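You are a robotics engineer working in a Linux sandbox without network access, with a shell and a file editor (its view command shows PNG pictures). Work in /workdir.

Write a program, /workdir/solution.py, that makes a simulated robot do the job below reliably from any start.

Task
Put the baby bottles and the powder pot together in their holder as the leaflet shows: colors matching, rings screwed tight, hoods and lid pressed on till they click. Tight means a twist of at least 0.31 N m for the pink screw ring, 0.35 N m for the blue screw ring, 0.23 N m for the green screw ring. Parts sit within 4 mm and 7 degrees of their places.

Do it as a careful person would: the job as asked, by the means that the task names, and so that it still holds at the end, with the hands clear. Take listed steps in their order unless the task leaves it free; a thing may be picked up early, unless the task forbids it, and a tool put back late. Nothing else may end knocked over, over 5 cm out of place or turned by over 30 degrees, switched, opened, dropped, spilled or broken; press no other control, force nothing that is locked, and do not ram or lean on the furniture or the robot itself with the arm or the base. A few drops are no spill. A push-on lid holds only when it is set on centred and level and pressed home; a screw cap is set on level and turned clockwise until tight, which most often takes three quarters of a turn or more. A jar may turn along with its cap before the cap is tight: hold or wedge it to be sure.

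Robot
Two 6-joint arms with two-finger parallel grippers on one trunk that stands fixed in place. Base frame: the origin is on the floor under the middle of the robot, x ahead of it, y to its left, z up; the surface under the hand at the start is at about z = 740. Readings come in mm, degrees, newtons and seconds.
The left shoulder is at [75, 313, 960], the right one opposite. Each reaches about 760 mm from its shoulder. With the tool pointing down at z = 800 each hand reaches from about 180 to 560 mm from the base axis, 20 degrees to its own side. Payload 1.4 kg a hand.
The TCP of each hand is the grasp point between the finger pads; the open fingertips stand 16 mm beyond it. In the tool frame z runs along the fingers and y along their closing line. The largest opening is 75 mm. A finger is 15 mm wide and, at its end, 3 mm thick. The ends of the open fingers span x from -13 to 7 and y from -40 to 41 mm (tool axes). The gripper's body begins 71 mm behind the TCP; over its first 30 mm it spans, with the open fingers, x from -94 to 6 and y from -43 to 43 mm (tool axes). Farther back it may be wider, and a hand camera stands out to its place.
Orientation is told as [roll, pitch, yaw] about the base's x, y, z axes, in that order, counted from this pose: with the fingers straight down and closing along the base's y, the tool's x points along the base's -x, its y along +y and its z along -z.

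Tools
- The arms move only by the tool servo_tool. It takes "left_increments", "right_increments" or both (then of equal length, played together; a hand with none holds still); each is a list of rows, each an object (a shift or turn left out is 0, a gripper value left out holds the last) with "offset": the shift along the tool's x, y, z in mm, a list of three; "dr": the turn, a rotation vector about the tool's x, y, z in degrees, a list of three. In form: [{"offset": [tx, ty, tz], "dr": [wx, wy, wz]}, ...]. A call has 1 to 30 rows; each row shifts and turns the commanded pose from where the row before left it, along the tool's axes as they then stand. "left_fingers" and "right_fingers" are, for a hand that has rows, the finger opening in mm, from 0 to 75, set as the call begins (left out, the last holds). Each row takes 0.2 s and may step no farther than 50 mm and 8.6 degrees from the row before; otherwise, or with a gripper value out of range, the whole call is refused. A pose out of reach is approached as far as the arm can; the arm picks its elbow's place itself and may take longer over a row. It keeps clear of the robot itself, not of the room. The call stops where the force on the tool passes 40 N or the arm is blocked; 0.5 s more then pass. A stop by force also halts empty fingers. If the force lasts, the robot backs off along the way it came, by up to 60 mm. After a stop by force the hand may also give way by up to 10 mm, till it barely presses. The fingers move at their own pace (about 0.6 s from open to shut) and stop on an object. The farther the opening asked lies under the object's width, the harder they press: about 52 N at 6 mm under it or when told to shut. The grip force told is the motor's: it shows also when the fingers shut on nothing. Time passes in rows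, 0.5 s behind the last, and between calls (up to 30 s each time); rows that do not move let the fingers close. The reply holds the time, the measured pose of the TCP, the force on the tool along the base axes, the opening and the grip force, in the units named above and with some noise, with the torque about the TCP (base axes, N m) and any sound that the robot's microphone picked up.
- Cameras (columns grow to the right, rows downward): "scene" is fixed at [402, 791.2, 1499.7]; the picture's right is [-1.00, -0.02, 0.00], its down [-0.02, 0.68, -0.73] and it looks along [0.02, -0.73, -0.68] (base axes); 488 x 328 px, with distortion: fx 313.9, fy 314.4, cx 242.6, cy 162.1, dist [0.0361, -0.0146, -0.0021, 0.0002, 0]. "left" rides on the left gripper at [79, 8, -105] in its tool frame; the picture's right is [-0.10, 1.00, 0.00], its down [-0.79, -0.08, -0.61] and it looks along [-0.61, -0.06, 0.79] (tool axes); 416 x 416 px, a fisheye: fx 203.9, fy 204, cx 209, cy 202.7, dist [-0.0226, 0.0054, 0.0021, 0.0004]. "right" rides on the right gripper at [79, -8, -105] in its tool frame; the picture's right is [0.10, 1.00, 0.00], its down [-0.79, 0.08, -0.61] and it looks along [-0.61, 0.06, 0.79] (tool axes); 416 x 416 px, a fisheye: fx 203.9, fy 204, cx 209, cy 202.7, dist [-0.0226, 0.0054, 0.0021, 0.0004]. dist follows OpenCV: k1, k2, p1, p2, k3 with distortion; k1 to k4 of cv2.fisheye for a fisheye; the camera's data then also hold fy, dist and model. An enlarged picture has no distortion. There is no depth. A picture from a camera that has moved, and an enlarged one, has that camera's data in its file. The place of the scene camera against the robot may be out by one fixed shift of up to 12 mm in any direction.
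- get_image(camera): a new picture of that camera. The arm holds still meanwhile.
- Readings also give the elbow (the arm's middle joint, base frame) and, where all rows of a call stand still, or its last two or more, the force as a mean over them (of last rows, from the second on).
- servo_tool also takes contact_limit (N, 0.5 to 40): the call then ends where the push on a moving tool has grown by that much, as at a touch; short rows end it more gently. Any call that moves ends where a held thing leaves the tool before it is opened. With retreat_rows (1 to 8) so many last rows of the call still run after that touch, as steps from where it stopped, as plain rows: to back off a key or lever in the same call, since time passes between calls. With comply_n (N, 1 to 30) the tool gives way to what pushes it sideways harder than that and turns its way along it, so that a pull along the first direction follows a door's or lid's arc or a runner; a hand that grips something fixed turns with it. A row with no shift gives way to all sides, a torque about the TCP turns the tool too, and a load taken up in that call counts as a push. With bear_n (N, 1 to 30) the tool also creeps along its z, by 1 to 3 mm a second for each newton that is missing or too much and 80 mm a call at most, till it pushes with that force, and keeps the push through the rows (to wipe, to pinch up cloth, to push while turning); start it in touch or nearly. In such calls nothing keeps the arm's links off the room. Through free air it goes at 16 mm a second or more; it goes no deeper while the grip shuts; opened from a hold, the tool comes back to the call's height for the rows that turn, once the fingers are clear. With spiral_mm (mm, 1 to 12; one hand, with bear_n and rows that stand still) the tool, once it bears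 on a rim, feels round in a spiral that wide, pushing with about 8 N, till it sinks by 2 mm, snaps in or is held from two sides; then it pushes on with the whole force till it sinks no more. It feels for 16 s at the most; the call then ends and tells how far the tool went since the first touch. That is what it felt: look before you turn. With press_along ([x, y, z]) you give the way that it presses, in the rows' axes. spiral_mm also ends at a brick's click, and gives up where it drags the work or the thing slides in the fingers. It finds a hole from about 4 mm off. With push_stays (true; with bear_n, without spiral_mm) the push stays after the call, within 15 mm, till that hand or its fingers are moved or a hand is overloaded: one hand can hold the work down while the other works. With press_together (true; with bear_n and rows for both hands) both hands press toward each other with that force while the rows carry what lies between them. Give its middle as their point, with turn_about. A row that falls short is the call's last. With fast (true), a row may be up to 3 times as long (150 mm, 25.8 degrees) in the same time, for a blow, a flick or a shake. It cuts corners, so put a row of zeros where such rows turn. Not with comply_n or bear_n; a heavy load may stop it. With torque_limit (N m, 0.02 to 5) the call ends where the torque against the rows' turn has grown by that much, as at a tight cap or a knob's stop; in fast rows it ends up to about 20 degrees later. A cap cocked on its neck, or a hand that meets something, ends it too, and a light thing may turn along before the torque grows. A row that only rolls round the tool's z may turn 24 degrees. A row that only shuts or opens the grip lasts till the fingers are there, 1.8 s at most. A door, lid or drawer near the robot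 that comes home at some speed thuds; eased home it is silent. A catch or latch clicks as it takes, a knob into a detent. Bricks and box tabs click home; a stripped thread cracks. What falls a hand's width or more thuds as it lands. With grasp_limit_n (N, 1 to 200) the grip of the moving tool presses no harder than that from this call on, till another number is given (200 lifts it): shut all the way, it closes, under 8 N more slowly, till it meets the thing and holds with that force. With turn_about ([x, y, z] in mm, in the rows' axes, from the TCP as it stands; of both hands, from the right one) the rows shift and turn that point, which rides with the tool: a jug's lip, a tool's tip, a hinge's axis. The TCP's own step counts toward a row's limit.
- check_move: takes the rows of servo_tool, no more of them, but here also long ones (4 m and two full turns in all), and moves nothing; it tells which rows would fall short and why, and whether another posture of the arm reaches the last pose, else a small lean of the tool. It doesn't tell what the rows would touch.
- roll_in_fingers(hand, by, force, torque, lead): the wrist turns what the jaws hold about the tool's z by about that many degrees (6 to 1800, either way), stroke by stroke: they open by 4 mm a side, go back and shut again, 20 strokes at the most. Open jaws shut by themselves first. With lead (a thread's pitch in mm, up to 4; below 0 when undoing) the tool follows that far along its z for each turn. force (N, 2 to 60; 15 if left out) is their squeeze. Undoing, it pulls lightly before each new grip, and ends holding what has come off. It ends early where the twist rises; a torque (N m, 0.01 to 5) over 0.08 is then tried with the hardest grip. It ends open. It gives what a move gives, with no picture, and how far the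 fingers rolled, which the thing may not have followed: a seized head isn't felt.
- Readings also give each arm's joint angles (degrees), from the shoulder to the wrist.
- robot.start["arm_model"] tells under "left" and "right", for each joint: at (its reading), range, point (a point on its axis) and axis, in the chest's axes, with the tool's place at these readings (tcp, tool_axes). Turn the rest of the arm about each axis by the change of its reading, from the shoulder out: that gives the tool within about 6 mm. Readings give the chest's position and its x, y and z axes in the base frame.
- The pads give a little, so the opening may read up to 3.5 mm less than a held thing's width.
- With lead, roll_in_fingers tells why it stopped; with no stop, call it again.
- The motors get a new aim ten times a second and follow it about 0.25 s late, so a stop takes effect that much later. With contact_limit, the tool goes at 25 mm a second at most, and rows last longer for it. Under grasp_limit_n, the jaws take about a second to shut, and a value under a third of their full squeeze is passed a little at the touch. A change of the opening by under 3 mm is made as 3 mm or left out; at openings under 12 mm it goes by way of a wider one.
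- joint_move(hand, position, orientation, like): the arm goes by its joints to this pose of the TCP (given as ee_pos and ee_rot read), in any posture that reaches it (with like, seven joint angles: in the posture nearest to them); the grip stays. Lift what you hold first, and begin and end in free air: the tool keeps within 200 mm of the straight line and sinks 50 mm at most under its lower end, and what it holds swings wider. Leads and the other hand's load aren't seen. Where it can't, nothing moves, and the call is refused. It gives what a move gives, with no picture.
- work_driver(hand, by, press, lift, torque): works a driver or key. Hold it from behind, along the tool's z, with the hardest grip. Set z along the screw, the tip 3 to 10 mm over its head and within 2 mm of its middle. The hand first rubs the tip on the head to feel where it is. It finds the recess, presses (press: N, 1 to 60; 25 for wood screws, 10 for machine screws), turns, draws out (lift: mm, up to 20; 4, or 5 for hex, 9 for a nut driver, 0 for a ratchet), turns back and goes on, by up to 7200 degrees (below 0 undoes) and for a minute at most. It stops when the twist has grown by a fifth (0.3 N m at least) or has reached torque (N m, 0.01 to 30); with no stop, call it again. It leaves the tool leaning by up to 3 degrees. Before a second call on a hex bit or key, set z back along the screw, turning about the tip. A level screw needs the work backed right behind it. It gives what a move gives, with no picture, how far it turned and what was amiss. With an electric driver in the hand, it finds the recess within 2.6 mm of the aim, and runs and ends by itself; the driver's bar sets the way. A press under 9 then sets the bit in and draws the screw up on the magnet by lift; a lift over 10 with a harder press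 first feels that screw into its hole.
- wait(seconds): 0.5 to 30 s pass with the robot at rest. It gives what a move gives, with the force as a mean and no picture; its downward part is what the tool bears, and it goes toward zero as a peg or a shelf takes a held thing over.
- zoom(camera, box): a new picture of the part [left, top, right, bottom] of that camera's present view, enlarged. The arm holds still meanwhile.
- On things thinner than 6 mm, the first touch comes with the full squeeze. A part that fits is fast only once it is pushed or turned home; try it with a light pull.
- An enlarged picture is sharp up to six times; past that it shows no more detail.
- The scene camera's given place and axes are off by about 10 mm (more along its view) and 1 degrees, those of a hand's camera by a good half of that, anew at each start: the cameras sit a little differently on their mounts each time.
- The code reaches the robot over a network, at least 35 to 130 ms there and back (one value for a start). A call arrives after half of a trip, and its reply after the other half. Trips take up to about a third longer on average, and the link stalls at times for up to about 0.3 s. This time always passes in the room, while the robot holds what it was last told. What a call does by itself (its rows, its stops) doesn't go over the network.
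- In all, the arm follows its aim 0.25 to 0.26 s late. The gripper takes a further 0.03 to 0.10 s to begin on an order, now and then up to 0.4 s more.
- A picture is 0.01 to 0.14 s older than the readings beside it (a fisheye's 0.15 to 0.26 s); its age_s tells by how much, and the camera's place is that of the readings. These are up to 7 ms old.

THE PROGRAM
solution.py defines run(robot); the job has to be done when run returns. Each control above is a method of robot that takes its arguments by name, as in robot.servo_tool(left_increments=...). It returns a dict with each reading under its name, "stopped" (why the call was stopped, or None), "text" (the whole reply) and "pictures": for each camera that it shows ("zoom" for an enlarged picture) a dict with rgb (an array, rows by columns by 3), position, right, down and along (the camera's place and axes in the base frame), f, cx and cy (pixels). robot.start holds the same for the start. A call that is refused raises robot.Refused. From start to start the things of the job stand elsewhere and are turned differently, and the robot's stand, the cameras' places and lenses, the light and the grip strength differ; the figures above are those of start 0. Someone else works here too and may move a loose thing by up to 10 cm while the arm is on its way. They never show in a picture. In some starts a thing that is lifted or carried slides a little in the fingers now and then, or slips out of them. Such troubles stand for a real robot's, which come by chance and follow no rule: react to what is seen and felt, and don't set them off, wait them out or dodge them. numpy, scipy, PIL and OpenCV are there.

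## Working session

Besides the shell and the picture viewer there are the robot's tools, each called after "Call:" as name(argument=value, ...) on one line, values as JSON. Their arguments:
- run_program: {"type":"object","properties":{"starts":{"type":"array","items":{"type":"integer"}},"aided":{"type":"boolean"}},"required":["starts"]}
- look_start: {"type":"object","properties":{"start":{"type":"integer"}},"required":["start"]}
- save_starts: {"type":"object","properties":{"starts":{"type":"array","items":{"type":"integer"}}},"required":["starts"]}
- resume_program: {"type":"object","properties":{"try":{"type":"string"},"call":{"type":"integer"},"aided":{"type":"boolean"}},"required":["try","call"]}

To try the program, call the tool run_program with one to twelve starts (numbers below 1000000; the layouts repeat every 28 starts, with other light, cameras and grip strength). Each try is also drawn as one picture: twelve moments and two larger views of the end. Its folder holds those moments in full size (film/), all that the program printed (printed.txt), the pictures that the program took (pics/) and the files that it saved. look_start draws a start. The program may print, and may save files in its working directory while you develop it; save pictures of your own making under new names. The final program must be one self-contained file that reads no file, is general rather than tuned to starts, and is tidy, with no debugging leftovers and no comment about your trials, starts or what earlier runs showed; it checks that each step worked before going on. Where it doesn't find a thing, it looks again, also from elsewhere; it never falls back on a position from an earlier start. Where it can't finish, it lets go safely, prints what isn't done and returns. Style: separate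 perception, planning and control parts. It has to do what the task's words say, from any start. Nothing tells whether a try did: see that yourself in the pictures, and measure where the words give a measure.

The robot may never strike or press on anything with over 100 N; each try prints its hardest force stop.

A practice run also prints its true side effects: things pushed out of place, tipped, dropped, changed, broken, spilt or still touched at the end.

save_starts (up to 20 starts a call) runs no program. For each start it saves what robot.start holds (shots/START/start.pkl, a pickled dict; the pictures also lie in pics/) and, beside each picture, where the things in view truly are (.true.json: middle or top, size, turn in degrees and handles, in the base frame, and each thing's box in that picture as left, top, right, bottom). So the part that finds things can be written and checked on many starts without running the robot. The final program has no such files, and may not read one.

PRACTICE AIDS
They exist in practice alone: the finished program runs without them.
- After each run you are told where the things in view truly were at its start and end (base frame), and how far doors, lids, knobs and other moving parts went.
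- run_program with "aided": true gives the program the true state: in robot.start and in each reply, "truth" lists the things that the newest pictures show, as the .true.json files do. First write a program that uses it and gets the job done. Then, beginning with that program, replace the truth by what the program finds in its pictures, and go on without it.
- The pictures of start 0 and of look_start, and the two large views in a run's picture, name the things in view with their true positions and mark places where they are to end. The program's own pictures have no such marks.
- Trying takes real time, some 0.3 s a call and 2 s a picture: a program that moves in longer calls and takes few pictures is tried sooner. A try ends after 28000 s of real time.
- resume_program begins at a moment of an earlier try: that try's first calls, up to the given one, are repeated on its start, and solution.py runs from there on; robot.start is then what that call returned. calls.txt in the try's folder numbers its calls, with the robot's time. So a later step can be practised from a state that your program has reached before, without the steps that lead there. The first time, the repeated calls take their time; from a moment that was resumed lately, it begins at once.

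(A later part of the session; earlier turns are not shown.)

```bash
cd /workdir; cat src/h_plan.py
```

```text
# =============================================================================
# Planning
# =============================================================================

SPINS = np.arange(0.0, 360.0, 10.0)
BLOCKER_COST = 8.0
HOP_COST = 3.0
TWIST = 50.0
STAND_OFF = 140.0
OTHER = {"left": "right", "right": "left"}


@dataclass
class Handling:
    """How a kind of part is gripped and set in its place."""
    height: float   # of the grip on the part's axis
    depth: float    # of the grip beyond the TCP
    floor: float    # the height on the part that the fingertips stay over
    width: float
    opening: float
    force: float
    early: float    # how far over its last height it is let go
    gate: float     # how far over that it has to be centred
    lift: float     # how far over that it is clear of its stack
    leeway: float   # how far over that it may seem to be when it is in its place
    ease: float     # the lean of the tool that begins to make setting it in place harder
    leans: tuple = ((-60, 70),)

    def __post_init__(self):
        self.lean = np.concatenate([np.arange(low, high + 1, 2.5) for low, high in self.leans])
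        lean = self.lean[:, None] + 0 * SPINS
        tip = (FINGERTIP - self.depth) * np.cos(np.radians(lean)) + 8.0 * np.abs(np.sin(np.radians(lean)))
        height = np.maximum(self.height, self.floor + tip)
        self.grasps = pose(height[..., None] * Z, tool_rotation(SPINS, lean)) @ pose(-self.depth * Z)


HANDLING = {
    "bottle": Handling(72.0, 8.0, 0.0, 51.3, 68, 40, 0.0, 30, 55, 12.0, 28),
    "pot": Handling(40.0, 8.0, 30.0, 51.5, 68, 40, 0.0, 30, 55, 12.0, 28),
    "vent": Handling(87.5, 8.0, 0.0, 33.5, 48, 22, 8.0, 9, 100, 5.0, 40, ((-110, 135),)),
    "teat": Handling(9.0, 10.5, 6.0, 26.6, 44, 8, 0.0, 14, 40, 5.0, 20),
    "ring": Handling(7.0, 10.5, 2.5, 51.3, 66, 45, 6.4, 16, 62, 6.5, 18),
    "feeder": Handling(107.5, 8.0, 96.0, 51.3, 66, 59, 0.0, 30, 55, 12.0, 22),
    "hood": Handling(24.0, 6.0, 10.0, 50.3, 66, 40, 0.0, 13, 56, 6.5, 18),
    "lid": Handling(7.0, 10.5, 2.5, 51.3, 66, 59, 0.0, 13, 40, 6.0, 18),
    "well": Handling(12.0, 8.0, 5.0, 63.7, 74, 59, 0.0, 0, 45, 0.0, 45),
}
# Grips that only serve to bring a part out of a tight or a far place: a vent's tube, a ring's collar, a teat's tip.
SPARE_GRIPS = {
    "vent": Handling(48.0, 11.5, 0.0, 7.4, 24, 22, 0.0, 0, 0, 0.0, 45, ((-135, -65), (82.5, 135))),
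    "ring": Handling(18.0, 12.5, 13.8, 43.0, 58, 25, 0.0, 0, 0, 0.0, 45),
    "teat": Handling(29.0, 11.0, 0.0, 10.0, 32, 8, 0.0, 0, 0, 0.0, 45),
}
# The second hand's grip on a feeder's body while the ring is tightened.
STEADYING = Handling(42.0, 1.0, 0.0, 51.3, 75, 59, 0.0, 0, 0, 0.0, 0, ((-90, -90),))


class Mishap(Exception):
    """A step did not go as planned."""


@dataclass
class Carry:
    """One hand takes a part and sets it down. grasp is the tool in the part's frame, end the tool's last pose."""
    hand: str
    part: Part
    handling: Handling
    grasp: np.ndarray
    goal: Part
    end: np.ndarray
    cost: float


@dataclass
class Hold:
    """A part in a hand. inside is its pose in tool axes now, taken the same at first, origin its former pose."""
    hand: str
    part: Part
    handling: Handling
    inside: np.ndarray
    taken: np.ndarray
    origin: np.ndarray

    @property
    def skin(self):
        """The load's surface in tool axes; a well stands for the whole holder."""
        along_holder = WELL_OFFSETS - WELL_OFFSETS[WELL_ORDER.index(self.part.colour)] if self.part.kind == "well" else [0]
        return np.vstack([apply(self.inside, self.part.shape.skin + offset * X) for offset in along_holder])


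def approach_height(part):
    """How far over its grasp the open fingers are clear of a part."""
    handling = HANDLING[part.kind]
    if part.axis[2] < 0.9:
        return max(45.0, part.shape.radius + 36)
    return max(handling.lift, 45.0, part.shape.height - handling.height + 22)


def strain(points):
    """A quick guess, for each hand, of how awkward it is to work at points on the table."""
    radius = np.array([length(flat(points - arm_base(hand))) for hand in SIDE])
    return (np.maximum(radius - 440, 0) / 90) ** 2 + (np.maximum(290 - radius, 0) / 60) ** 2


def cheapest(costs):
    return min(own.min() for own in costs.values())


def longest_run(flags):
    """First index and length of the longest run of true flags round a circle."""
    twice = np.r_[flags, flags]
    return max(((i, int(np.argmin(np.r_[twice[i:i + len(flags)], False]))) for i in range(len(flags))),
               key=lambda run: run[1])


def hands_apart(hand, tools, other_tool):
    """The gap between the two open hands, for each pose of one of them."""
    (own, own_radii), (other, other_radii) = (gripper_balls(h, WIDEST) for h in (hand, OTHER[hand]))
    distances = length(apply(tools, own)[:, :, None] - apply(other_tool, other))
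    return (distances - other_radii - own_radii[:, None]).min((1, 2))


def paced(hand, route, speed):
    """Joint angles along a route, one set for each row of at most speed mm."""
    knots = np.linspace(0, len(route) - 1, 24 * (len(route) - 1) + 1)
    fine = np.stack([np.interp(knots, np.arange(len(route)), column) for column in route.T], 1)
    poses = forward(hand, fine)
    steps = inverse(poses[:-1]) @ poses[1:]
    cost = np.maximum(length(steps[:, :3, 3]), 6.0 * length(turn_vector(steps[:, :3, :3])))
    done = np.r_[0, np.cumsum(cost + 1e-6)]
    count = int(np.ceil(done[-1] / speed))
    count += min(count - 1, 2)
    pace = np.minimum(np.minimum(np.arange(1, count + 1), np.arange(count, 0, -1)), 3.0)
    marks = np.cumsum(pace) / pace.sum() * done[-1]
    return np.stack([np.interp(marks, done, column) for column in fine.T], 1)


class Planner:
    """Chooses grasps, resting places and ways for the arms.

    site holds the wells as they are to stand, stacks the kinds of part that go into each.
    """

    def __init__(self, models, room, parts):
        self.models, self.room, self.parts = models, room, parts
        self.site, self.stacks = self.wells, dict(STACKS)
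        self.front = min(part.centre[0] for part in parts)

    @property
    def wells(self):
        return [part for part in self.parts if part.kind == "well"]

    def others(self, *parts):
        return [other for other in self.parts if other not in parts]

    def moving_with(self, part):
        return self.wells if part.kind == "well" else [part]

    def stack(self, well):
        return [well] + sorted((p for p in self.parts if p.well is well), key=lambda p: STEPS.index(p.kind))

    def later(self, part, well):
        """What will stand round a part when its turn comes."""
        step = STEPS.index(part.kind)
        stacks = [Part(kind, own.colour, pose()).seated(own) for own in self.site for kind in self.stacks[own.colour]
                  if STEPS.index(kind) < step + (own is not well)]
        return self.site + stacks + [p for p in self.others(part) if p.loose and STEPS.index(p.kind) >= step]

    def gaps(self, hand, q, opening, obstacles, load=np.zeros((0, 3))):
        """How far the arm and its load stay from the table, the robot's body, the room and each obstacle."""
        middles, radii = gripper_balls(hand, opening)
        tools, joints = self.models[hand].tool(q), arm_chain(hand, q)[1]
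        forearm = joints[:, 3:4] + np.array([[0.0], [0.25], [0.5]]) * (joints[:, 2:3] - joints[:, 3:4])
        points = np.concatenate([forearm, apply(tools, np.vstack([middles, load]))], 1)
        radii = np.r_[np.full(3, 38.0), radii, np.zeros(len(load))]
        gaps = np.full((3 + len(obstacles), len(q)), 99.0)
        gaps[0] = (points[..., 2] - TABLE - radii).min(1)
        gaps[1] = (body_distance(points) - radii)[:, 3:].min(1)
        gaps[2] = (self.room.distance(points) - radii).min(1)
        for row, part in zip(gaps[3:], obstacles):
            near = (length(points[:, ::3] - part.centre) < 150).any(1)
            row[near] = (part.shape.distance(apply(inverse(part.pose), points[near])) - radii).min(1)
        return gaps

    def rate(self, hand, tools, lift, opening, obstacles, ease, grace=0.0):
        """The cost of working at each tool pose, coming down from lift mm above it; inf where that can't be.

        grace narrows the margins, so that a plan need not be given up for a small correction.
        """
        q, high = (self.models[hand].joints(shifted(tools, height * Z)) for height in (0.0, lift))
        room = np.minimum(joint_room(q), joint_room(high)) + grace / 2
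        fit = (room > 2.5) & (np.minimum(q[..., 2], high[..., 2]) > 21 - grace) & (np.abs(tools[..., 2, 1]) < 0.65)
        costs = np.full(fit.shape, np.inf)
        if fit.any():
            q, gaps = q[fit], self.gaps(hand, q[fit], opening, obstacles) + grace
            price = np.r_[np.inf, np.inf, [BLOCKER_COST if part.loose else np.inf for part in obstacles]]
            costs[fit] = ((angle_between(tools[fit][:, :3, 2], -Z) / ease) ** 2 + 6 * tools[fit][:, 2, 1] ** 2
                          + 1.5 * ramp(room[fit], 14, 2) ** 2 + 2 * ramp(q[:, 2], 55, 21) ** 2
                          + 0.3 * (q[:, 5] / 90) ** 2 + 2 * (ramp(gaps[1:], 16, 2) ** 2).sum(0)
                          + np.where(gaps[1:] < 2, price[:, None], 0).sum(0) + np.where(gaps[0] < 1.5, np.inf, 0))
        return costs

    def picks(self, part, obstacles, grips=HANDLING):
        """For each hand, the costs of taking the part or of setting it down there, by lean and spin."""
        handling = grips[part.kind]
        tools = part.frame @ handling.grasps
        if part.kind == "well":
            tools[:, SPINS % 180 != 90] = np.nan
        return {hand: self.rate(hand, tools, approach_height(part), handling.opening, obstacles, 45) for hand in SIDE}

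    def seats(self, goal, obstacles):
        handling = HANDLING[goal.kind]
        tools = shifted(goal.frame @ handling.grasps, handling.early * Z)
        return {hand: self.rate(hand, tools, handling.lift, handling.opening, obstacles, handling.ease)
                for hand in SIDE}

    def still_fits(self, carry):
        """Whether a carry's grasp can be taken as things now stand."""
        part, opening = carry.part, carry.handling.opening
        obstacles = [p.at(p.pose, fixed=True) for p in self.others(*self.moving_with(part))]
        return np.isfinite(self.rate(carry.hand, (part.frame @ carry.grasp)[None], 30.0, opening, obstacles, 45, 3.0)[0])

    def stance(self, hold, goal, now):
        """The tool pose that sets a held part down at its goal, not far from the pose now; None if there is none."""
        handling, spins = hold.handling, np.arange(0.0, 1 if goal.kind == "well" else 360, 5.0)
        tools = goal.frame @ pose(rotation=about(2, spins)) @ inverse(hold.inside)
        tips = apply(tools[0], gripper_balls(hold.hand, handling.width)[0])[:, 2].min()
        tools = shifted(tools, Z * (handling.early if goal.well else np.clip(TABLE + 2 - tips, 0, 8)))
        obstacles = [p.at(p.pose, fixed=True) for p in self.others(*self.moving_with(hold.part))]
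        lift, ease = (handling.lift, handling.ease) if goal.well else (30.0, 45)
        costs = self.rate(hold.hand, tools, lift, handling.opening, obstacles, ease, 3.0)
        costs += angle_between(tools[:, :3, 0], now[:3, 0]) / 120
        return tools[costs.argmin()] if np.isfinite(costs.min()) else None

    def refuge(self, hold, now):
        """A tool pose that puts a held part back where it was, or else on a free place of the table."""
        part = hold.part.at(hold.origin)
        places = [[part]] if part.skin[:, 2].min() < TABLE + 12 else []
        if part.loose:
            places += itertools.islice(self.resting_places(hold.part), 60)
        stances = (self.stance(replace(hold, inside=inside), rest, now)
                   for inside in (hold.inside, hold.taken) for ways in places for rest in ways)
        return next((tool for tool in stances if tool is not None), None)

    def touch(self, part):
        """The hand and the tool pose with which shut fingertips best rest on a part's top."""
        top = part.foot + part.shape.height * Z
        tools = pose(top, tool_rotation(SPINS, np.arange(0.0, 41.0, 5.0)[:, None])) @ pose(-FINGERTIP * Z)
        obstacles = [other for other in self.others(part) if other.well is not part.well]
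        costs = {hand: self.rate(hand, tools, 30.0, 0.0, obstacles, 15) for hand in SIDE}
        hand = min(costs, key=lambda own: costs[own].min())
        if np.isinf(costs[hand].min()):
            raise Mishap("there is no room to press it")
        return hand, tools.reshape(-1, 4, 4)[costs[hand].argmin()]

    def viewpoint(self, hold, hover, top, tried):
        """A new tool pose near hover from which the camera looks down on a stack's top, past what the hand holds."""
        model, gripper = self.models[hold.hand], gripper_blocks(hold.handling.width)
        offsets = [radius * direction(SPINS[::3]) + height * Z for radius, height in ((52, 5), (52, 40), (30, 40))]
        tools = shifted(hover, np.vstack(offsets + [5 * Z]))
        q, rim = model.joints(tools), top.centre + (top.shape.radius + 4) * direction(SPINS[::2])
        gaps = self.gaps(hold.hand, np.nan_to_num(q), hold.handling.width, self.others(hold.part), hold.skin).min(0)
        costs = 3 * ramp(joint_room(q), 8, 0) + 99 * (joint_room(q) < 0) + 20 * ramp(gaps, 16, 0) ** 2
        costs += sum(2.0 * (length((tools - tool)[:, :3, 3]) < 40) for tool in tried)
        for index, tool in enumerate(tools):
            camera = tool @ model.mount
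            sight = top.centre - camera[:3, 3]
            bodies = [(block, tool) for block in gripper] + [(hold.part.shape, tool @ hold.inside)]
            costs[index] += (6 * occluded(camera[:3, 3], rim, bodies).mean() + (tool - hover)[2, 3] / 60
                             + ((angle_between(sight, -Z) - 14) / 22) ** 2 + (angle_between(sight, camera[:3, 2]) / 45) ** 4)
        return tools[costs.argmin()]

    @staticmethod
    def join(part, picks, goal, places, grips=HANDLING):
        """The best carry. Both ends share the lean; only for the holder they share the spin, too."""
        handling, options = grips[part.kind], []
        for hand in SIDE:
            rest = places[hand] if part.kind == "well" else places[hand].min(1, keepdims=True)
            total = picks[hand] + rest
            lean, spin = np.unravel_index(total.argmin(), total.shape)
            last = spin if part.kind == "well" else places[hand][lean].argmin()
            end = shifted(goal.frame @ handling.grasps[lean, last], handling.early * Z * bool(goal.well))
            options.append(Carry(hand, part, handling, handling.grasps[lean, spin], goal, end, total[lean, spin]))
        return min(options, key=lambda carry: carry.cost)

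    def resting_places(self, part, well=None, reserved=np.zeros((0, 3))):
        """Free places on the table for a part on its way to a well, the most promising first."""
        spots = np.array(box(np.arange(self.front, 620, 22.0), np.arange(-500, 501, 22.0), [TABLE]))
        taken = np.vstack([other.skin for other in self.others(part) + self.site] + [reserved])
        margin = np.minimum(length(flat(spots[:, None] - taken)).min(1), self.room.space(spots) + 6) - part.shape.reach
        promise = ((strain(part.centre)[:, None] + 0.4 * strain(spots)).min(0) + length(spots - part.centre) / 600
                   + (strain((well or part).foot)[:, None] + strain(spots)).min(0) + 2 * ramp(margin, 70, 15) ** 2)
        promise[(margin < 18) | (length(flat(spots - part.centre)) < 45) & (part.kind != "vent")] = np.inf
        while np.isfinite(promise.min()):
            spot = spots[promise.argmin()]
            promise[length(spots - spot) < 40] = np.inf
            if part.kind != "vent":
                yield [part.at(pose(spot))]
                continue
            ways = [part.at(resting_pose(spot - 87 * direction(a), a, *USUAL_RESTS["vent"][0])) for a in SPINS[::2]]
            yield [way for way in ways if self.room.space(way.skin).min() > 10
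                   and length(flat(way.skin[:, None] - taken)).min() > 14]

    def hop(self, part, reserved=np.zeros((0, 3))):
        """The carry to a resting place from which the part gets to its well best, at the cost of both."""
        well, others = self.well_for(part), self.others(part)
        grips, picks = HANDLING, self.picks(part, others)
        if part.kind in SPARE_GRIPS and cheapest(self.picks(part, others, SPARE_GRIPS)) + 3 < cheapest(picks):
            grips, picks = SPARE_GRIPS, self.picks(part, others, SPARE_GRIPS)
        later, goal = self.later(part, well), part.seated(well)
        seats, options = self.seats(goal, later), []
        for ways in itertools.islice(self.resting_places(part, well, reserved), 50 * np.isfinite(cheapest(picks))):
            for rest in ways:
                carry = self.join(part, picks, rest, self.picks(rest, others, grips), grips)
                if np.isfinite(carry.cost):
                    carry.cost += min(self.join(rest, self.picks(rest, later), goal, seats).cost, 15.0)
                    options.append(carry)
            if len(options) >= (40 if part.kind == "vent" else 10):
                break
        return min(options, key=lambda carry: carry.cost, default=None)

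    def well_for(self, part):
        """The well that a loose part is meant for: the one it is over, or else by its rank from right to left."""
        alike = sorted((p for p in self.parts if p.loose and p.name == part.name), key=lambda p: p.centre[1])
        filled = [p.well.colour for p in self.parts if p.kind == part.kind and p.well]
        colours = [c for c in WELL_ORDER if (part.kind, part.colour) in kit({c: self.stacks[c]}) and c not in filled]
        wells = sorted((well for well in self.site if well.colour in colours), key=lambda well: well.foot[1])
        under = [w for w in wells if length(flat(w.foot - part.centre)) < 22 and part.centre[2] > TABLE + 70]
        return (under + [wells[alike.index(part)]])[0]

    def unblocked(self, carry, depth=0):
        """The carry itself or, where a loose part is in its way, the carry that takes that one aside."""
        if carry is None or not np.isfinite(carry.cost) or depth > 3:
            raise Mishap("there is no way to take it")
        obstacles = [part for part in self.others(carry.part) if part.loose]
        tools = np.array([carry.part.frame @ carry.grasp, carry.end])
        opening = carry.handling.opening
        gaps = self.gaps(carry.hand, self.models[carry.hand].joints(tools), opening, obstacles)[3:].min(1)
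        if gaps.min(initial=99) >= 2:
            return carry
        blocker = obstacles[gaps.argmin()]
        reserved = apply(tools, gripper_balls(carry.hand, opening)[0]).reshape(-1, 3)
        return self.unblocked(self.hop(blocker, reserved), depth + 1)

    def next_carry(self, part, hops):
        """The next carry on a loose part's way into the holder; hops tells how many it has had."""
        well, others = self.well_for(part), self.others(part)
        picks, goal = self.picks(part, others), part.seated(well)
        carry = self.join(part, picks, goal, self.seats(goal, others))
        if carry.cost > HOP_COST * (1 + hops) + cheapest(picks) or np.isinf(carry.cost):
            hop = self.hop(part)
            if hop and hop.cost + HOP_COST * (1 + hops) < carry.cost:
                carry = hop
        return self.unblocked(carry)

    def rescue(self):
        """A carry that brings out a part which could not be taken once the holder is filled, if there is one."""
        for part in (p for p in self.parts if p.loose):
            well = self.well_for(part)
            later = cheapest(self.picks(part, self.later(part, well)))
            if later > 5 and later > 2 + cheapest(self.picks(part, self.others(part))):
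                return self.unblocked(self.hop(part))
        return None

    def site_costs(self, feet):
        """For holders whose wells stand at the given feet, a guess of what the job would cost."""
        radius = np.array([length(flat(feet - arm_base(hand))) for hand in SIDE])
        screwing = ((np.maximum(radius - 440, 0) / 45) ** 2 + (np.maximum(290 - radius, 0) / 30) ** 2).min(0)
        costs = screwing[:, :3].sum(1) + 3 * (ramp(self.room.distance(feet + 60 * Z), 130, 50) ** 2).sum(1)
        for part in (p for p in self.parts if p.loose):
            there = strain(feet[:, WELL_ORDER.index(self.well_for(part).colour)])
            direct = (np.maximum(strain(part.centre)[:, None], there) + 2 * there).min(0)
            costs += np.minimum(direct, HOP_COST + strain(part.centre).min() + 2 * there.min(0))
            gap = length(flat(feet[:, :, None] - part.skin[::3])).min((1, 2)) - 50
            costs += HOP_COST * np.where(gap < 6, 1.0, 0.2 * ramp(gap, 50, 6))
        return costs

    def holder_carry(self):
        """Chooses where the holder is to stand and tells the next carry toward that; none if it stands well."""
        wells = self.site = self.wells
        poses = np.array(box(np.arange(self.front, 540, 15.0), np.arange(-300, 301, 20.0), np.arange(-180, 180, 10.0)))
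        feet = flat(poses)[:, None] + WELL_OFFSETS[:, None] * direction(poses[:, 2:]) + wells[0].foot[2] * Z
        swing = np.abs(wrap(poses[:, 2] - heading(wells[0].pose[:3, 0])))
        keep = (self.room.space(feet).min(1) > 48) & (swing < 115) & (feet[..., 0].min(1) >= self.front)
        costs = self.site_costs(feet[keep]) + 2 * HOP_COST + swing[keep] / 60
        staying = self.site_costs(np.array([[well.foot for well in wells]]))[0]
        picks = {index: self.picks(wells[index], self.others(*wells)) for index in (1, 2)}
        for place in poses[keep][np.argsort(costs)[:min(200, np.sum(costs < staying))]]:
            site = holder_wells(flat(place), place[2])
            in_way = [part for part in self.others(*wells)
                      if min(length(flat(part.skin - well.foot)).min() for well in site) < 56]
            rest = [part for part in self.others(*wells, *in_way)]
            carry = min((self.join(wells[i], picks[i], site[i], self.picks(site[i], rest)) for i in picks),
                        key=lambda option: option.cost)
            if np.isfinite(carry.cost):
                self.site = site
                if not in_way:
                    return self.unblocked(carry)
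                return self.unblocked(self.hop(in_way[0]))
        return None

    @staticmethod
    def detours(start, goal):
        """Ways between two sets of joint angles, from the straight one to those that rise or draw the arm in."""
        up = np.array([0, -1, 0, 1, 0, 0])
        rises = sorted(itertools.product((0, 6, 13, 22), repeat=2), key=sum)
        for first, second in rises:
            yield [start + first * up, goal + second * up]
        for drawn_in in ([10, 90, 70], [-8, 85, 80]):
            for first, second in rises:
                middle = [np.r_[q[0], drawn_in, 90, q[5]] for q in (start, goal)]
                yield [start + first * up, *middle, goal + second * up]

    def route(self, hand, start, goal, opening, obstacles, load, upright=None):
        """Joint angles on the clearest way through the air. upright is an axis of the tool that has to stay so."""
        model, best = self.models[hand], (-np.inf, None)
        for knots in self.detours(start, goal):
            knots = np.clip(knots, JOINT_MIN + 1, JOINT_MAX - 1)
            path = np.vstack([start, paced(hand, np.vstack([start, knots, goal]), 20.0)])
            tools = model.tool(path)
            if upright is not None:
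                level = model.joints(turned(tools, align(tools[:, :3, :3] @ upright, Z), tools[:, :3, 3]))[1:-1]
                path[1:-1] = np.where(joint_room(level)[:, None] > 0, level, path[1:-1])
            gaps = self.gaps(hand, path, opening, obstacles, load)
            gone = np.r_[0, np.cumsum(length(np.diff(tools[:, :3, 3], axis=0)))]
            wanted = np.minimum(gaps[:, :1] + 0.1 * gone, gaps[:, -1:] + 0.1 * (gone[-1] - gone)).clip(max=25)
            score = (gaps - wanted).min() + 3
            if score > best[0] + 1:
                best = (score, path[1:])
            if score >= 0:
                break
        return best[1]

    def stroke(self, ring, hands=SIDE):
        """The hand and the tool poses of the best clockwise stroke round a ring."""
        handling, options = HANDLING["ring"], []
        tools = ring.frame @ handling.grasps[np.isin(handling.lean, np.arange(0, 46, 5))]
        obstacles = [part for part in self.others(ring) if part.well is not ring.well]
        for hand in hands:
            for row, costs in zip(tools, self.rate(hand, tools, 50.0, handling.opening, obstacles, 20)):
                first, count = longest_run(costs < min(costs.min() + 3, BLOCKER_COST))
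                run = (first + np.arange(count))[::-1][:19] % len(SPINS)
                if count > 4:
                    options.append((600 / (10 * len(run) - 10) + costs[run].mean(), hand, row[run]))
        if not options:
            raise Mishap("there is no room to turn it")
        return min(options, key=lambda option: option[0])[1:]

    def lifting(self, feeder):
        """The carry that takes a feeder out of its well and back into it."""
        others = self.others(feeder)
        return self.unblocked(self.join(feeder, self.picks(feeder, others), feeder, self.seats(feeder, others)))

    def margins(self, hand, tools, obstacles, load=np.zeros((0, 3))):
        """For each pose of the open hand, the lesser of the degrees left to its joints and of the mm left round it."""
        q = self.models[hand].joints(tools)
        room = np.minimum(joint_room(q), np.nan_to_num(q[:, 2]) - 21)
        if room.max() > 0:
            room[room > 0] = np.minimum(room[room > 0], self.gaps(hand, q[room > 0], WIDEST, obstacles, load).min(0) - 15)
        return room

    def meeting(self, hold):
        """Where in the air a held feeder is best twisted: the pose of the tool that holds it and that of the other.

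        The feeder leans toward the side of the hand on its ring, so that both hands come from above.
        """
        helper, obstacles, count = OTHER[hold.hand], self.others(hold.part), len(SPINS)
        grips, holds = pose(rotation=about(2, SPINS)) @ inverse(hold.inside), STEADYING.grasps[0]
        swept = (np.arange(count)[:, None] - np.arange(int(TWIST / 10) + 1)) % count
        apart = hands_apart(hold.hand, grips, holds[0])[swept].min(-1)
        apart = apart[(np.arange(count) - np.arange(count)[:, None]) % count]
        options = []
        for x, y, z, azimuth in itertools.product((340, 390), (-40, 40), (930, 985, 1040), (105, 125)):
            frame = pose([x, y, z], about(2, SIDE[hold.hand] * azimuth) @ about(1, 45)) @ pose(-hold.part.shape.centre)
            twisting = self.margins(hold.hand, frame @ grips, obstacles, hold.skin)[swept].min(-1)
            steadying = np.min([self.margins(helper, frame @ holds @ pose(-back * Z), obstacles) + back / 20
                                for back in (0, STAND_OFF / 2, STAND_OFF)], 0)
            scores = np.minimum(np.minimum(steadying[:, None], twisting), apart - 12)
            spin, own = np.unravel_index(scores.argmax(), scores.shape)
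            if scores.max() > 2:
                options.append((min(scores.max(), 14) - z / 40, frame @ grips[own], frame @ holds[spin]))
        if not options:
            raise Mishap("there is no room for both hands")
        return max(options, key=lambda option: option[0])[1:]
```

```bash
cd /workdir; cat src/i_control.py; cat exp/zz.py; cat exp/z_log.py
```

```text
# =============================================================================
# Control
# =============================================================================

FELL_SHORT = "it fell short"


def read_pose(reply, hand):
    rotation = Rotation.from_euler("xyz", reply[hand + "_ee_rot"], degrees=True).as_matrix()
    return pose(reply[hand + "_ee_pos"], rotation @ DOWN)


def read_joints(reply, hand):
    """The joint angles, sharpened by the finer reading of the TCP."""
    q = np.delete(np.array(reply[hand + "_joint angles"], float), 2)
    told, reckoned = read_pose(reply, hand), forward(hand, q)
    miss = np.r_[told[:3, 3] - reckoned[:3, 3], turn_vector(told[:3, :3] @ reckoned[:3, :3].T)]
    weight = 1 / np.array([0.1, 0.1, 0.1, 0.07, 0.07, 0.07])
    slope = weight[:, None] * jacobian(hand, q)
    return q + np.linalg.solve(slope.T @ slope + np.eye(6) / 0.06 ** 2, slope.T @ (weight * miss))


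def steps_between(poses):
    """The steps from pose to pose, cut up where they are too long for a row."""
    steps = []
    for step in inverse(poses[:-1]) @ poses[1:]:
        count = int(max(length(step[:3, 3]) / 49.0, length(turn_vector(step[:3, :3])) / 8.5)) + 1
        marks = blend(pose(), step, np.linspace(0, 1, count + 1))
        steps += list(inverse(marks[:-1]) @ marks[1:])
    return steps


class Arm:
    """One arm with its readings. Friction makes each joint trail its command, which is made up for here."""

    def __init__(self, body, hand):
        self.body, self.hand = body, hand
        picture = body.reply["pictures"][hand]
        self.lens = Lens(picture)
        self.model = ArmModel(hand, inverse(read_pose(body.reply, hand)) @ camera_pose(picture))
        self.q, self.command = read_joints(body.reply, hand), None
        self.slack, self.droop = np.zeros(6), np.zeros(6)
        self.trail = np.array([0.25, 0.7, 0.4, 0.55, 0.45, 0.5])

    @property
    def tool(self):
        return self.model.tool(self.q, self.slack)

    @property
    def opening(self):
        return self.reading("gripper_width")

    @property
    def aim(self):
        """The joint angles that the motors are now told to hold."""
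        q = inverse_kinematics(self.hand, self.command)
        return np.where(np.isnan(q), self.q, q)

    def reading(self, name):
        return self.body.reply[f"{self.hand}_{name}"]

    def note(self, way):
        q = read_joints(self.body.reply, self.hand)
        self.slack = np.where(way != 0, way, np.clip(self.slack + (q - self.q) / 0.3, -1, 1))
        self.q = q

    def learn(self, way):
        surprise = np.clip(self.aim - self.q - self.droop - self.trail * way, -0.8, 0.8) * (way != 0)
        self.droop += 0.15 * surprise
        self.trail = np.clip(self.trail + 0.15 * surprise * way, 0.1, 1.3)

    def relax(self):
        """After a stop or a push the commanded pose is not known; this sets it to the measured one."""
        if self.command is None:
            self.command = read_pose(self.body.reply, self.hand)
            with suppress(Mishap):   # it is refused close to the other hand
                self.body.call("joint_move", hand=self.hand, position=self.reading("ee_pos"),
                               orientation=self.reading("ee_rot"), like=self.reading("joint angles"))

    def steps(self, route, speed):
        """The steps of the commanded pose that lead the joints along a route, and the way that each last moves."""
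        self.relax()
        path = paced(self.hand, np.vstack([self.q, route]), speed)
        ways, way, turning = [], np.zeros(6), self.q.copy()
        for q in path:
            moved = (np.abs(q - turning) > 0.12) | ((q - turning) * way > 0)
            way = np.where(moved, np.sign(q - turning), way)
            turning = np.where(moved, q, turning)
            ways.append(way)
        aims = np.clip(path + self.droop + self.trail * np.array(ways), JOINT_MIN, JOINT_MAX)
        return steps_between(np.concatenate([self.command[None], forward(self.hand, aims)])), way

    def move(self, route, speed=40.0, **options):
        """Follows a route; a soft part that gives way in the grip stops the arm as if lost, so it goes on then."""
        for _ in range(3):
            stopped = self.body.move({self.hand: route}, speed, **options)
            if "left the tool" not in (stopped or ""):
                break
            route = route[min(length(np.array(route) - self.q).argmin() + 1, len(route) - 1):]
        return stopped

    def line(self, *tools, speed=22.0, **options):
        """Moves the tool straight from pose to pose; tells why it stopped, if it did."""
        ends = [self.tool, *tools]
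        path = self.model.joints(np.concatenate([blend(a, b, np.linspace(0.2, 1, 5)) for a, b in zip(ends, tools)]))
        reached = joint_room(path) > -2
        if not reached[-1]:
            raise Mishap("it is out of reach")
        return self.move(path[reached], speed, **options)

    def centre(self, point, target, within):
        """Brings a point in tool axes over a target with the wrist's joints, which have the least friction."""
        for _ in range(4):
            miss = (target - apply(self.tool, point))[:2]
            if length(miss) < within:
                break
            self.relax()
            slope = jacobian(self.hand, self.q, apply(forward(self.hand, self.q), point))[:2, 3:5]
            change = np.clip(np.linalg.solve(slope.T @ slope + 0.2 * np.eye(2), slope.T @ miss), -1.5, 1.5)
            way = np.r_[0, 0, 0, np.sign(change) * (np.abs(change) > 0.1), 0]
            goal = self.q + np.r_[0, 0, 0, change, 0] + self.droop + self.trail * way
            run_up = goal - way * (2 * self.trail + 0.9)
            commands = forward(self.hand, np.array([self.aim, run_up, run_up, (run_up + goal) / 2, goal]))
            self.body.play({self.hand: steps_between(commands)}, {self.hand: way})

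    def hold(self, rows, **options):
        return self.body.play({self.hand: rows * [pose()]}, **options)

    def open(self, width):
        self.relax()
        self.hold(2, **{self.hand + "_fingers": float(width)})

    def shut(self, force):
        self.hold(6, grasp_limit_n=force, **{self.hand + "_fingers": 0})

    def bear(self, force, steps, way=None, **options):
        """Makes steps while the tool pushes, straight down or along a way in tool axes; tells why it stopped."""
        way = -self.tool[2, :3] if way is None else way
        return self.body.play({self.hand: steps}, bear_n=force, press_along=way.tolist(), **options)

    def picture(self):
        return Picture(self.body.call("get_image", camera=self.hand)["pictures"][self.hand], self)

    def enlarged(self, region):
        return self.body.call("zoom", camera=self.hand, box=region)["pictures"]["zoom"]

    def close_up(self, parts, margin):
        return Picture(self.enlarged(framing(self.lens, self.tool @ self.model.mount, parts, margin)), self)


class Body:
    """The robot's controls, with the state of both arms kept up to date. sounds is all that it has heard."""

    def __init__(self, robot):
        self.robot, self.reply, self.sounds = robot, robot.start, []
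        self.arms = {hand: Arm(self, hand) for hand in SIDE}

    def call(self, control, ways=None, **arguments):
        try:
            reply = getattr(self.robot, control)(**arguments)
        except self.robot.Refused as refusal:
            raise Mishap(f"a call was refused ({refusal})") from refusal
        if reply.get("heard"):
            self.sounds.append(str(reply["heard"]))
        if "left_ee_pos" in reply:
            self.reply = reply
            for hand, arm in self.arms.items():
                arm.note((ways or {}).get(hand, np.zeros(6)))
        return reply

    def play(self, steps, ways=None, **options):
        """Plays a list of steps for each moving hand; tells why it stopped, if it did."""
        count = max(len(own) for own in steps.values())
        for first in range(0, count, 30):
            chunks = {hand: [*own, *count * [pose()]][first:min(first + 30, count)] for hand, own in steps.items()}
            rows = {hand + "_increments": [{"offset": step[:3, 3].tolist(), "dr": turn_vector(step[:3, :3]).tolist()}
                                           for step in chunk] for hand, chunk in chunks.items()}
            stopped = self.call("servo_tool", ways, **rows, **options)["stopped"]
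            for hand, chunk in chunks.items():
                arm = self.arms[hand]
                known = arm.command is not None and not stopped and "bear_n" not in options
                arm.command = np.linalg.multi_dot([arm.command, *chunk]) if known else None
            if stopped:
                return stopped
        return None

    def move(self, routes, speed=40.0, **options):
        """Moves each hand through its list of joint angles, easing in and out; tells why it stopped, if it did."""
        steps, ways = {}, {}
        for hand, route in routes.items():
            steps[hand], ways[hand] = self.arms[hand].steps(route, speed)
        stopped = self.play(steps, ways, **options)
        for hand in () if stopped else routes:
            arm = self.arms[hand]
            miss = inverse(forward(hand, routes[hand][-1])) @ forward(hand, arm.q)
            if np.abs(arm.q - routes[hand][-1]).max() > 3.0:
                arm.command = None
            else:
                arm.learn(ways[hand])
            if length(miss[:3, 3]) > 20 or length(turn_vector(miss[:3, :3])) > 6:
                arm.command, stopped = None, FELL_SHORT
        return stopped

def yaws(job, arm, tag, colour):
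    T=job.body.call('get_image',camera='scene').get('truth')
    if not T: return
    d={t['name']:t for t in T}
    r,b=d.get(colour+' screw ring'),d.get(colour+' baby bottle')
    s = 'TRUE %s' % tag
    if r and b: s+=' ring %s tilt %s/%s yaw %s/%s rel %s' % (r['centre'],r['tilt'],b['tilt'],r['yaw'],b['yaw'],(b['yaw']-r['yaw'])%360)
    else: s+=' '+str(list(d))[:200]
    log(s)
_tw = Job.twist
def _twist(self, arm, helper):
    c=self.hold.part.colour
    if AIDED: yaws(self, arm, 'before', c)
    r = _tw(self, arm, helper)
    if AIDED: yaws(self, arm, 'after', c)
    return r
Job.twist = _twist


# ---------------------------------------------------------------- development log
import pickle, time as _time, functools, traceback, os, copy
np.set_printoptions(precision=1, suppress=True, linewidth=220)
_LOG = open('log.txt', 'w'); _PICS = open('looks.pkl', 'wb'); _S = dict(calls=0, job=None, depth=0, pics=0, truth=None)
def log(*a):
    j = _S['job']; t = j.body.reply['time'] if j else 0
    print('%6.1f #%d' % (t, _S['calls']), '  ' * _S['depth'], *a, file=_LOG, flush=True)
def _lean(T): return int(round(np.degrees(np.arcsin(-T[2, 0]))))
def _fmt(v):
    if isinstance(v, Part): return '%s@%s/%.0f' % (v.name, v.centre.round(1), angle_between(v.axis, Z))
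    if isinstance(v, Arm): return v.hand[0].upper()
    if isinstance(v, Carry): return 'Carry(%s %s%s lean %d -> %s %s lean %d cost %.1f)' % (v.hand, _fmt(v.part), '' if v.handling is HANDLING[v.part.kind] else ' SPARE', _lean(v.part.frame @ v.grasp), 'seat' if v.goal.well else 'rest', v.goal.centre.round(), _lean(v.end), v.cost)
    if isinstance(v, np.ndarray) and v.shape == (4, 4): return 'T%s yaw %d lean %d' % (v[:3, 3].round(1), heading(-v[:3, 0]), _lean(v))
    if isinstance(v, np.ndarray): return str(v.round(1)) if v.size < 7 else 'arr%s' % (v.shape,)
    if isinstance(v, (tuple, list)): return '(' + ', '.join(_fmt(x) for x in v[:5]) + ')'
    if isinstance(v, float): return '%.2f' % v
    if isinstance(v, Picture): return 'pic%d' % getattr(v, 'number', -1)
    if isinstance(v, Fit): return 'Fit q%.2f s%.2f' % (v.quality, v.share)
    if isinstance(v, Sighting): return 'Sight %.2f %s' % (v.score, _fmt(v.part))
    return str(v)[:60]
def _wrap(cls, name, after=None):
    f = getattr(cls, name)
    @functools.wraps(f)
    def g(self, *a, **k):
        log(name, *[_fmt(x) for x in a]); _S['depth'] += 1
        try: r = f(self, *a, **k)
        except Mishap as e: log('MISHAP', e); raise
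        finally: _S['depth'] -= 1
        extra = after(self, *a) if after else ''
        if r is not None or extra: log(' ', name, '->', _fmt(r), extra or '')
        return r
    setattr(cls, name, g)
def _true(point, n=1):
    T = _S['truth'] or []
    T = sorted(T, key=lambda t: length(np.array(t['centre']) - point))[:n]
    return ' '.join('[%s %s yaw %s tilt %s z%s]' % (t['name'], t['centre'], t['yaw'], t['tilt'], t['foot_top_z']) for t in T)
_call = Body.call
def _logged_call(self, control, ways=None, **k):
    r = _call(self, control, ways, **k); _S['calls'] += 1
    if r.get('truth'): _S['truth'] = r['truth']
    if control == 'servo_tool':
        special = {x: (v if isinstance(v, bool) else np.round(v, 2)) for x, v in k.items() if not x.endswith(('increments','along'))}
        for h in SIDE:
            if h + '_increments' in k and (r['stopped'] or r.get('heard') or set(special) - {'left_fingers', 'right_fingers'}):
                a = self.arms[h]
                log('.', h[0], len(k[h + '_increments']), ' '.join('%s=%s' % x for x in special.items()), _fmt(a.tool), 'F', r.get(h + '_mean force', r[h + '_ft_force']), 'M', r[h + '_ft_torque'], 'w', a.opening, r.get('heard') or '', (r['stopped'] or '')[:70],
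                    {x: v for x, v in r.items() if not x.startswith(('left', 'right', 'chest', 'stop')) and x not in ('stopped', 'text', 'time', 'truth', 'pictures', 'heard')} or '')
    return r
Body.call = _logged_call
_pinit = Picture.__init__
def _logged_picture(self, data, arm):
    _pinit(self, data, arm); j = _S['job']; self.number = _S['pics']; _S['pics'] += 1
    d = dict(data); d['rgb'] = cv2.imencode('.png', data['rgb'])[1]
    parts = [(p.kind, p.colour, p.pose, j.parts.index(p.well) if p.well else None) for p in j.parts] if j else []
    pickle.dump(dict(n=self.number, data=d, hand=arm.hand, q=arm.q, slack=arm.slack, w=arm.opening, model=dict(arm.model.__dict__), parts=parts, truth=_S['truth'], held=j.parts.index(j.hold.part) if j and j.hold else None), _PICS); _PICS.flush()
Picture.__init__ = _logged_picture
def _wrapf(name, show):
    f = globals()[name]
    def g(*a, **k):
        r = f(*a, **k); s = show(r, *a)
        if s: log('~', name, s)
        return r
    globals()[name] = g
_wrapf('fit_tilted', lambda r, pic, part, *a: '%s %s d%s score %.2f %s' % (_fmt(pic), _fmt(r[0]), (r[0].centre - part.centre).round(1), r[1], _true(r[0].centre)))
_wrapf('overlap', lambda r, pic, part, *a: part.well is not None and not pic.lens.fisheye and _S['job'].hold is not None and '%s %.2f' % (part.kind, r))
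_wrapf('judge', lambda r, pic, part, *a: not pic.lens.fisheye and '%s %s d%s %s' % (_fmt(pic), _fmt(r), (r.part.centre - part.centre).round(1), _true(r.part.centre)))
_wrapf('fit_parts', lambda r, pic, parts, *a: not pic.lens.fisheye and (len(parts) > 1 or parts[0].kind == 'well' or np.array_equal(a[1], (10, 10, 2.0))) and _S['job'] and _S['job'].planner and '%s %s %s d%s' % (_fmt(pic), [p.kind for p in parts], _fmt(r), (apply(r.motion, parts[-1].centre) - parts[-1].centre).round(1)))
_review = review
def review(picture, parts, carried):
    before = [p.centre for p in parts]; gone = _review(picture, parts, carried)
    moved = ['%s %s' % (p.name, (p.centre - b).round()) for p, b in zip(parts, before) if length(p.centre - b) > 9]
    if moved or gone: log('~ review', _fmt(picture), 'moved', moved, 'gone', [p.name for p in gone])
    return gone
for _n in ('take_stock', 'look_round', 'take', 'relay', 'seat', 'sight_seat', 'press', 'tighten', 'screw_down', 'steady', 'twist', 'press_home', 'let_go', 'lower_on', 'inspect', 'put_away', 'put_aside', 'put_down_here'):
    _wrap(Job, _n)
_wrap(Job, 'look_at_held', lambda j, arm: 'inside %s axis %s' % (j.hold.inside[:3, 3].round(1), (100 * j.hold.inside[:3, 2]).round()))
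_lo = Job.lower_on
def _lower(self, arm, end, seat):
    r = _lo(self, arm, end, seat); log('  lowered', ((arm.tool @ self.hold.inside)[:3, 3] - seat).round(1)); return r
Job.lower_on = _lower
_mv = Body.move
def _move(self, routes, *a, **k):
    r = _mv(self, routes, *a, **k)
    if r == FELL_SHORT: log('SHORT', {h: (self.arms[h].q - routes[h][-1]).round(1) for h in routes}, {h: self.arms[h].q for h in routes})
    return r
Body.move = _move
_centre = Arm.centre
def _logged_centre(self, point, target, within):
    a = (target - apply(self.tool, point)).round(1); c = _S['calls']; _centre(self, point, target, within)
    log('centre', a, '->', (target - apply(self.tool, point)).round(1), _S['calls'] - c)
Arm.centre = _logged_centre
_step = Job.step
def _logged_step(self):
    state = {k: v for k, v in self.__dict__.items() if k not in ('body', 'arms')}
    arms = {h: {k: v for k, v in a.__dict__.items() if k != 'body'} for h, a in self.arms.items()}
    def plain(o):
        return o
    if not os.path.exists('room.pkl'): pickle.dump(self.planner.room.__dict__, open('room.pkl', 'wb'))
    P = self.parts
    pickle.dump(dict(parts=[(p.kind, p.colour, p.pose, P.index(p.well) if p.well else None, p in self.fast, self.hops[p]) for p in P], front=self.planner.front,
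                     failures=dict(self.failures), surveys=self.surveys, unsure=self.unsure, holder_set=self.holder_set,
                     arms={h: dict(model=dict(a.model.__dict__), lens=dict(a.lens.__dict__), q=a.q, slack=a.slack, droop=a.droop, trail=a.trail) for h, a in self.arms.items()}),
                open('state_%d.pkl' % _S['calls'], 'wb'))
    log('=== step, cpu %.0f' % _time.process_time())
    if STOP_AT and STOP_AT(self): return False
    return _step(self)
Job.step = _logged_step
STOP_AT = lambda job: sum(job.failures.values()) > 7; RESUME = None; AIDED = True
def _resumed(robot, folder, call):
    st = pickle.load(open(f'{folder}/state_{call}.pkl', 'rb')); first = robot.start
    start = pickle.load(open('/workdir/shots/0/start.pkl', 'rb'))
    robot.start = dict(robot.wait(seconds=0.5), pictures=start['pictures']); job = Job(robot); _S['calls'] = call + 1
    for h, a in job.arms.items():
        d = st['arms'][h]; a.model.__dict__.update(d['model']); a.lens.__dict__.update(d['lens']); a.slack, a.droop, a.trail = d['slack'], d['droop'], d['trail']
    job.parts[:] = [Part(*p[:3]) for p in st['parts']]
    for p, (_, _, _, w, fast, hops) in zip(job.parts, st['parts']):
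        p.well = None if w is None else job.parts[w]; job.hops[p] = hops
        if fast: job.fast.add(p)
    room = Room.__new__(Room); room.__dict__ = pickle.load(open(f'{folder}/room.pkl', 'rb'))
    job.planner = Planner({h: a.model for h, a in job.arms.items()}, room, job.parts); job.planner.front = st['front']
    job.surveys, job.unsure, job.holder_set = st['surveys'], st['unsure'], st['holder_set']
    job.take_stock = lambda: None
    return job
def run(robot):
    job = _resumed(robot, *RESUME) if RESUME else Job(robot); _S['job'] = job
    try: job.assemble()
    except Mishap as mishap: print(f"Stopping: {mishap}")
    except Exception: traceback.print_exc(file=_LOG); _LOG.flush(); print(traceback.format_exc()[-900:])
    job.report(); print('time %.0f calls %d cpu %.0f' % (job.body.reply['time'], _S['calls'], _time.process_time()))
```

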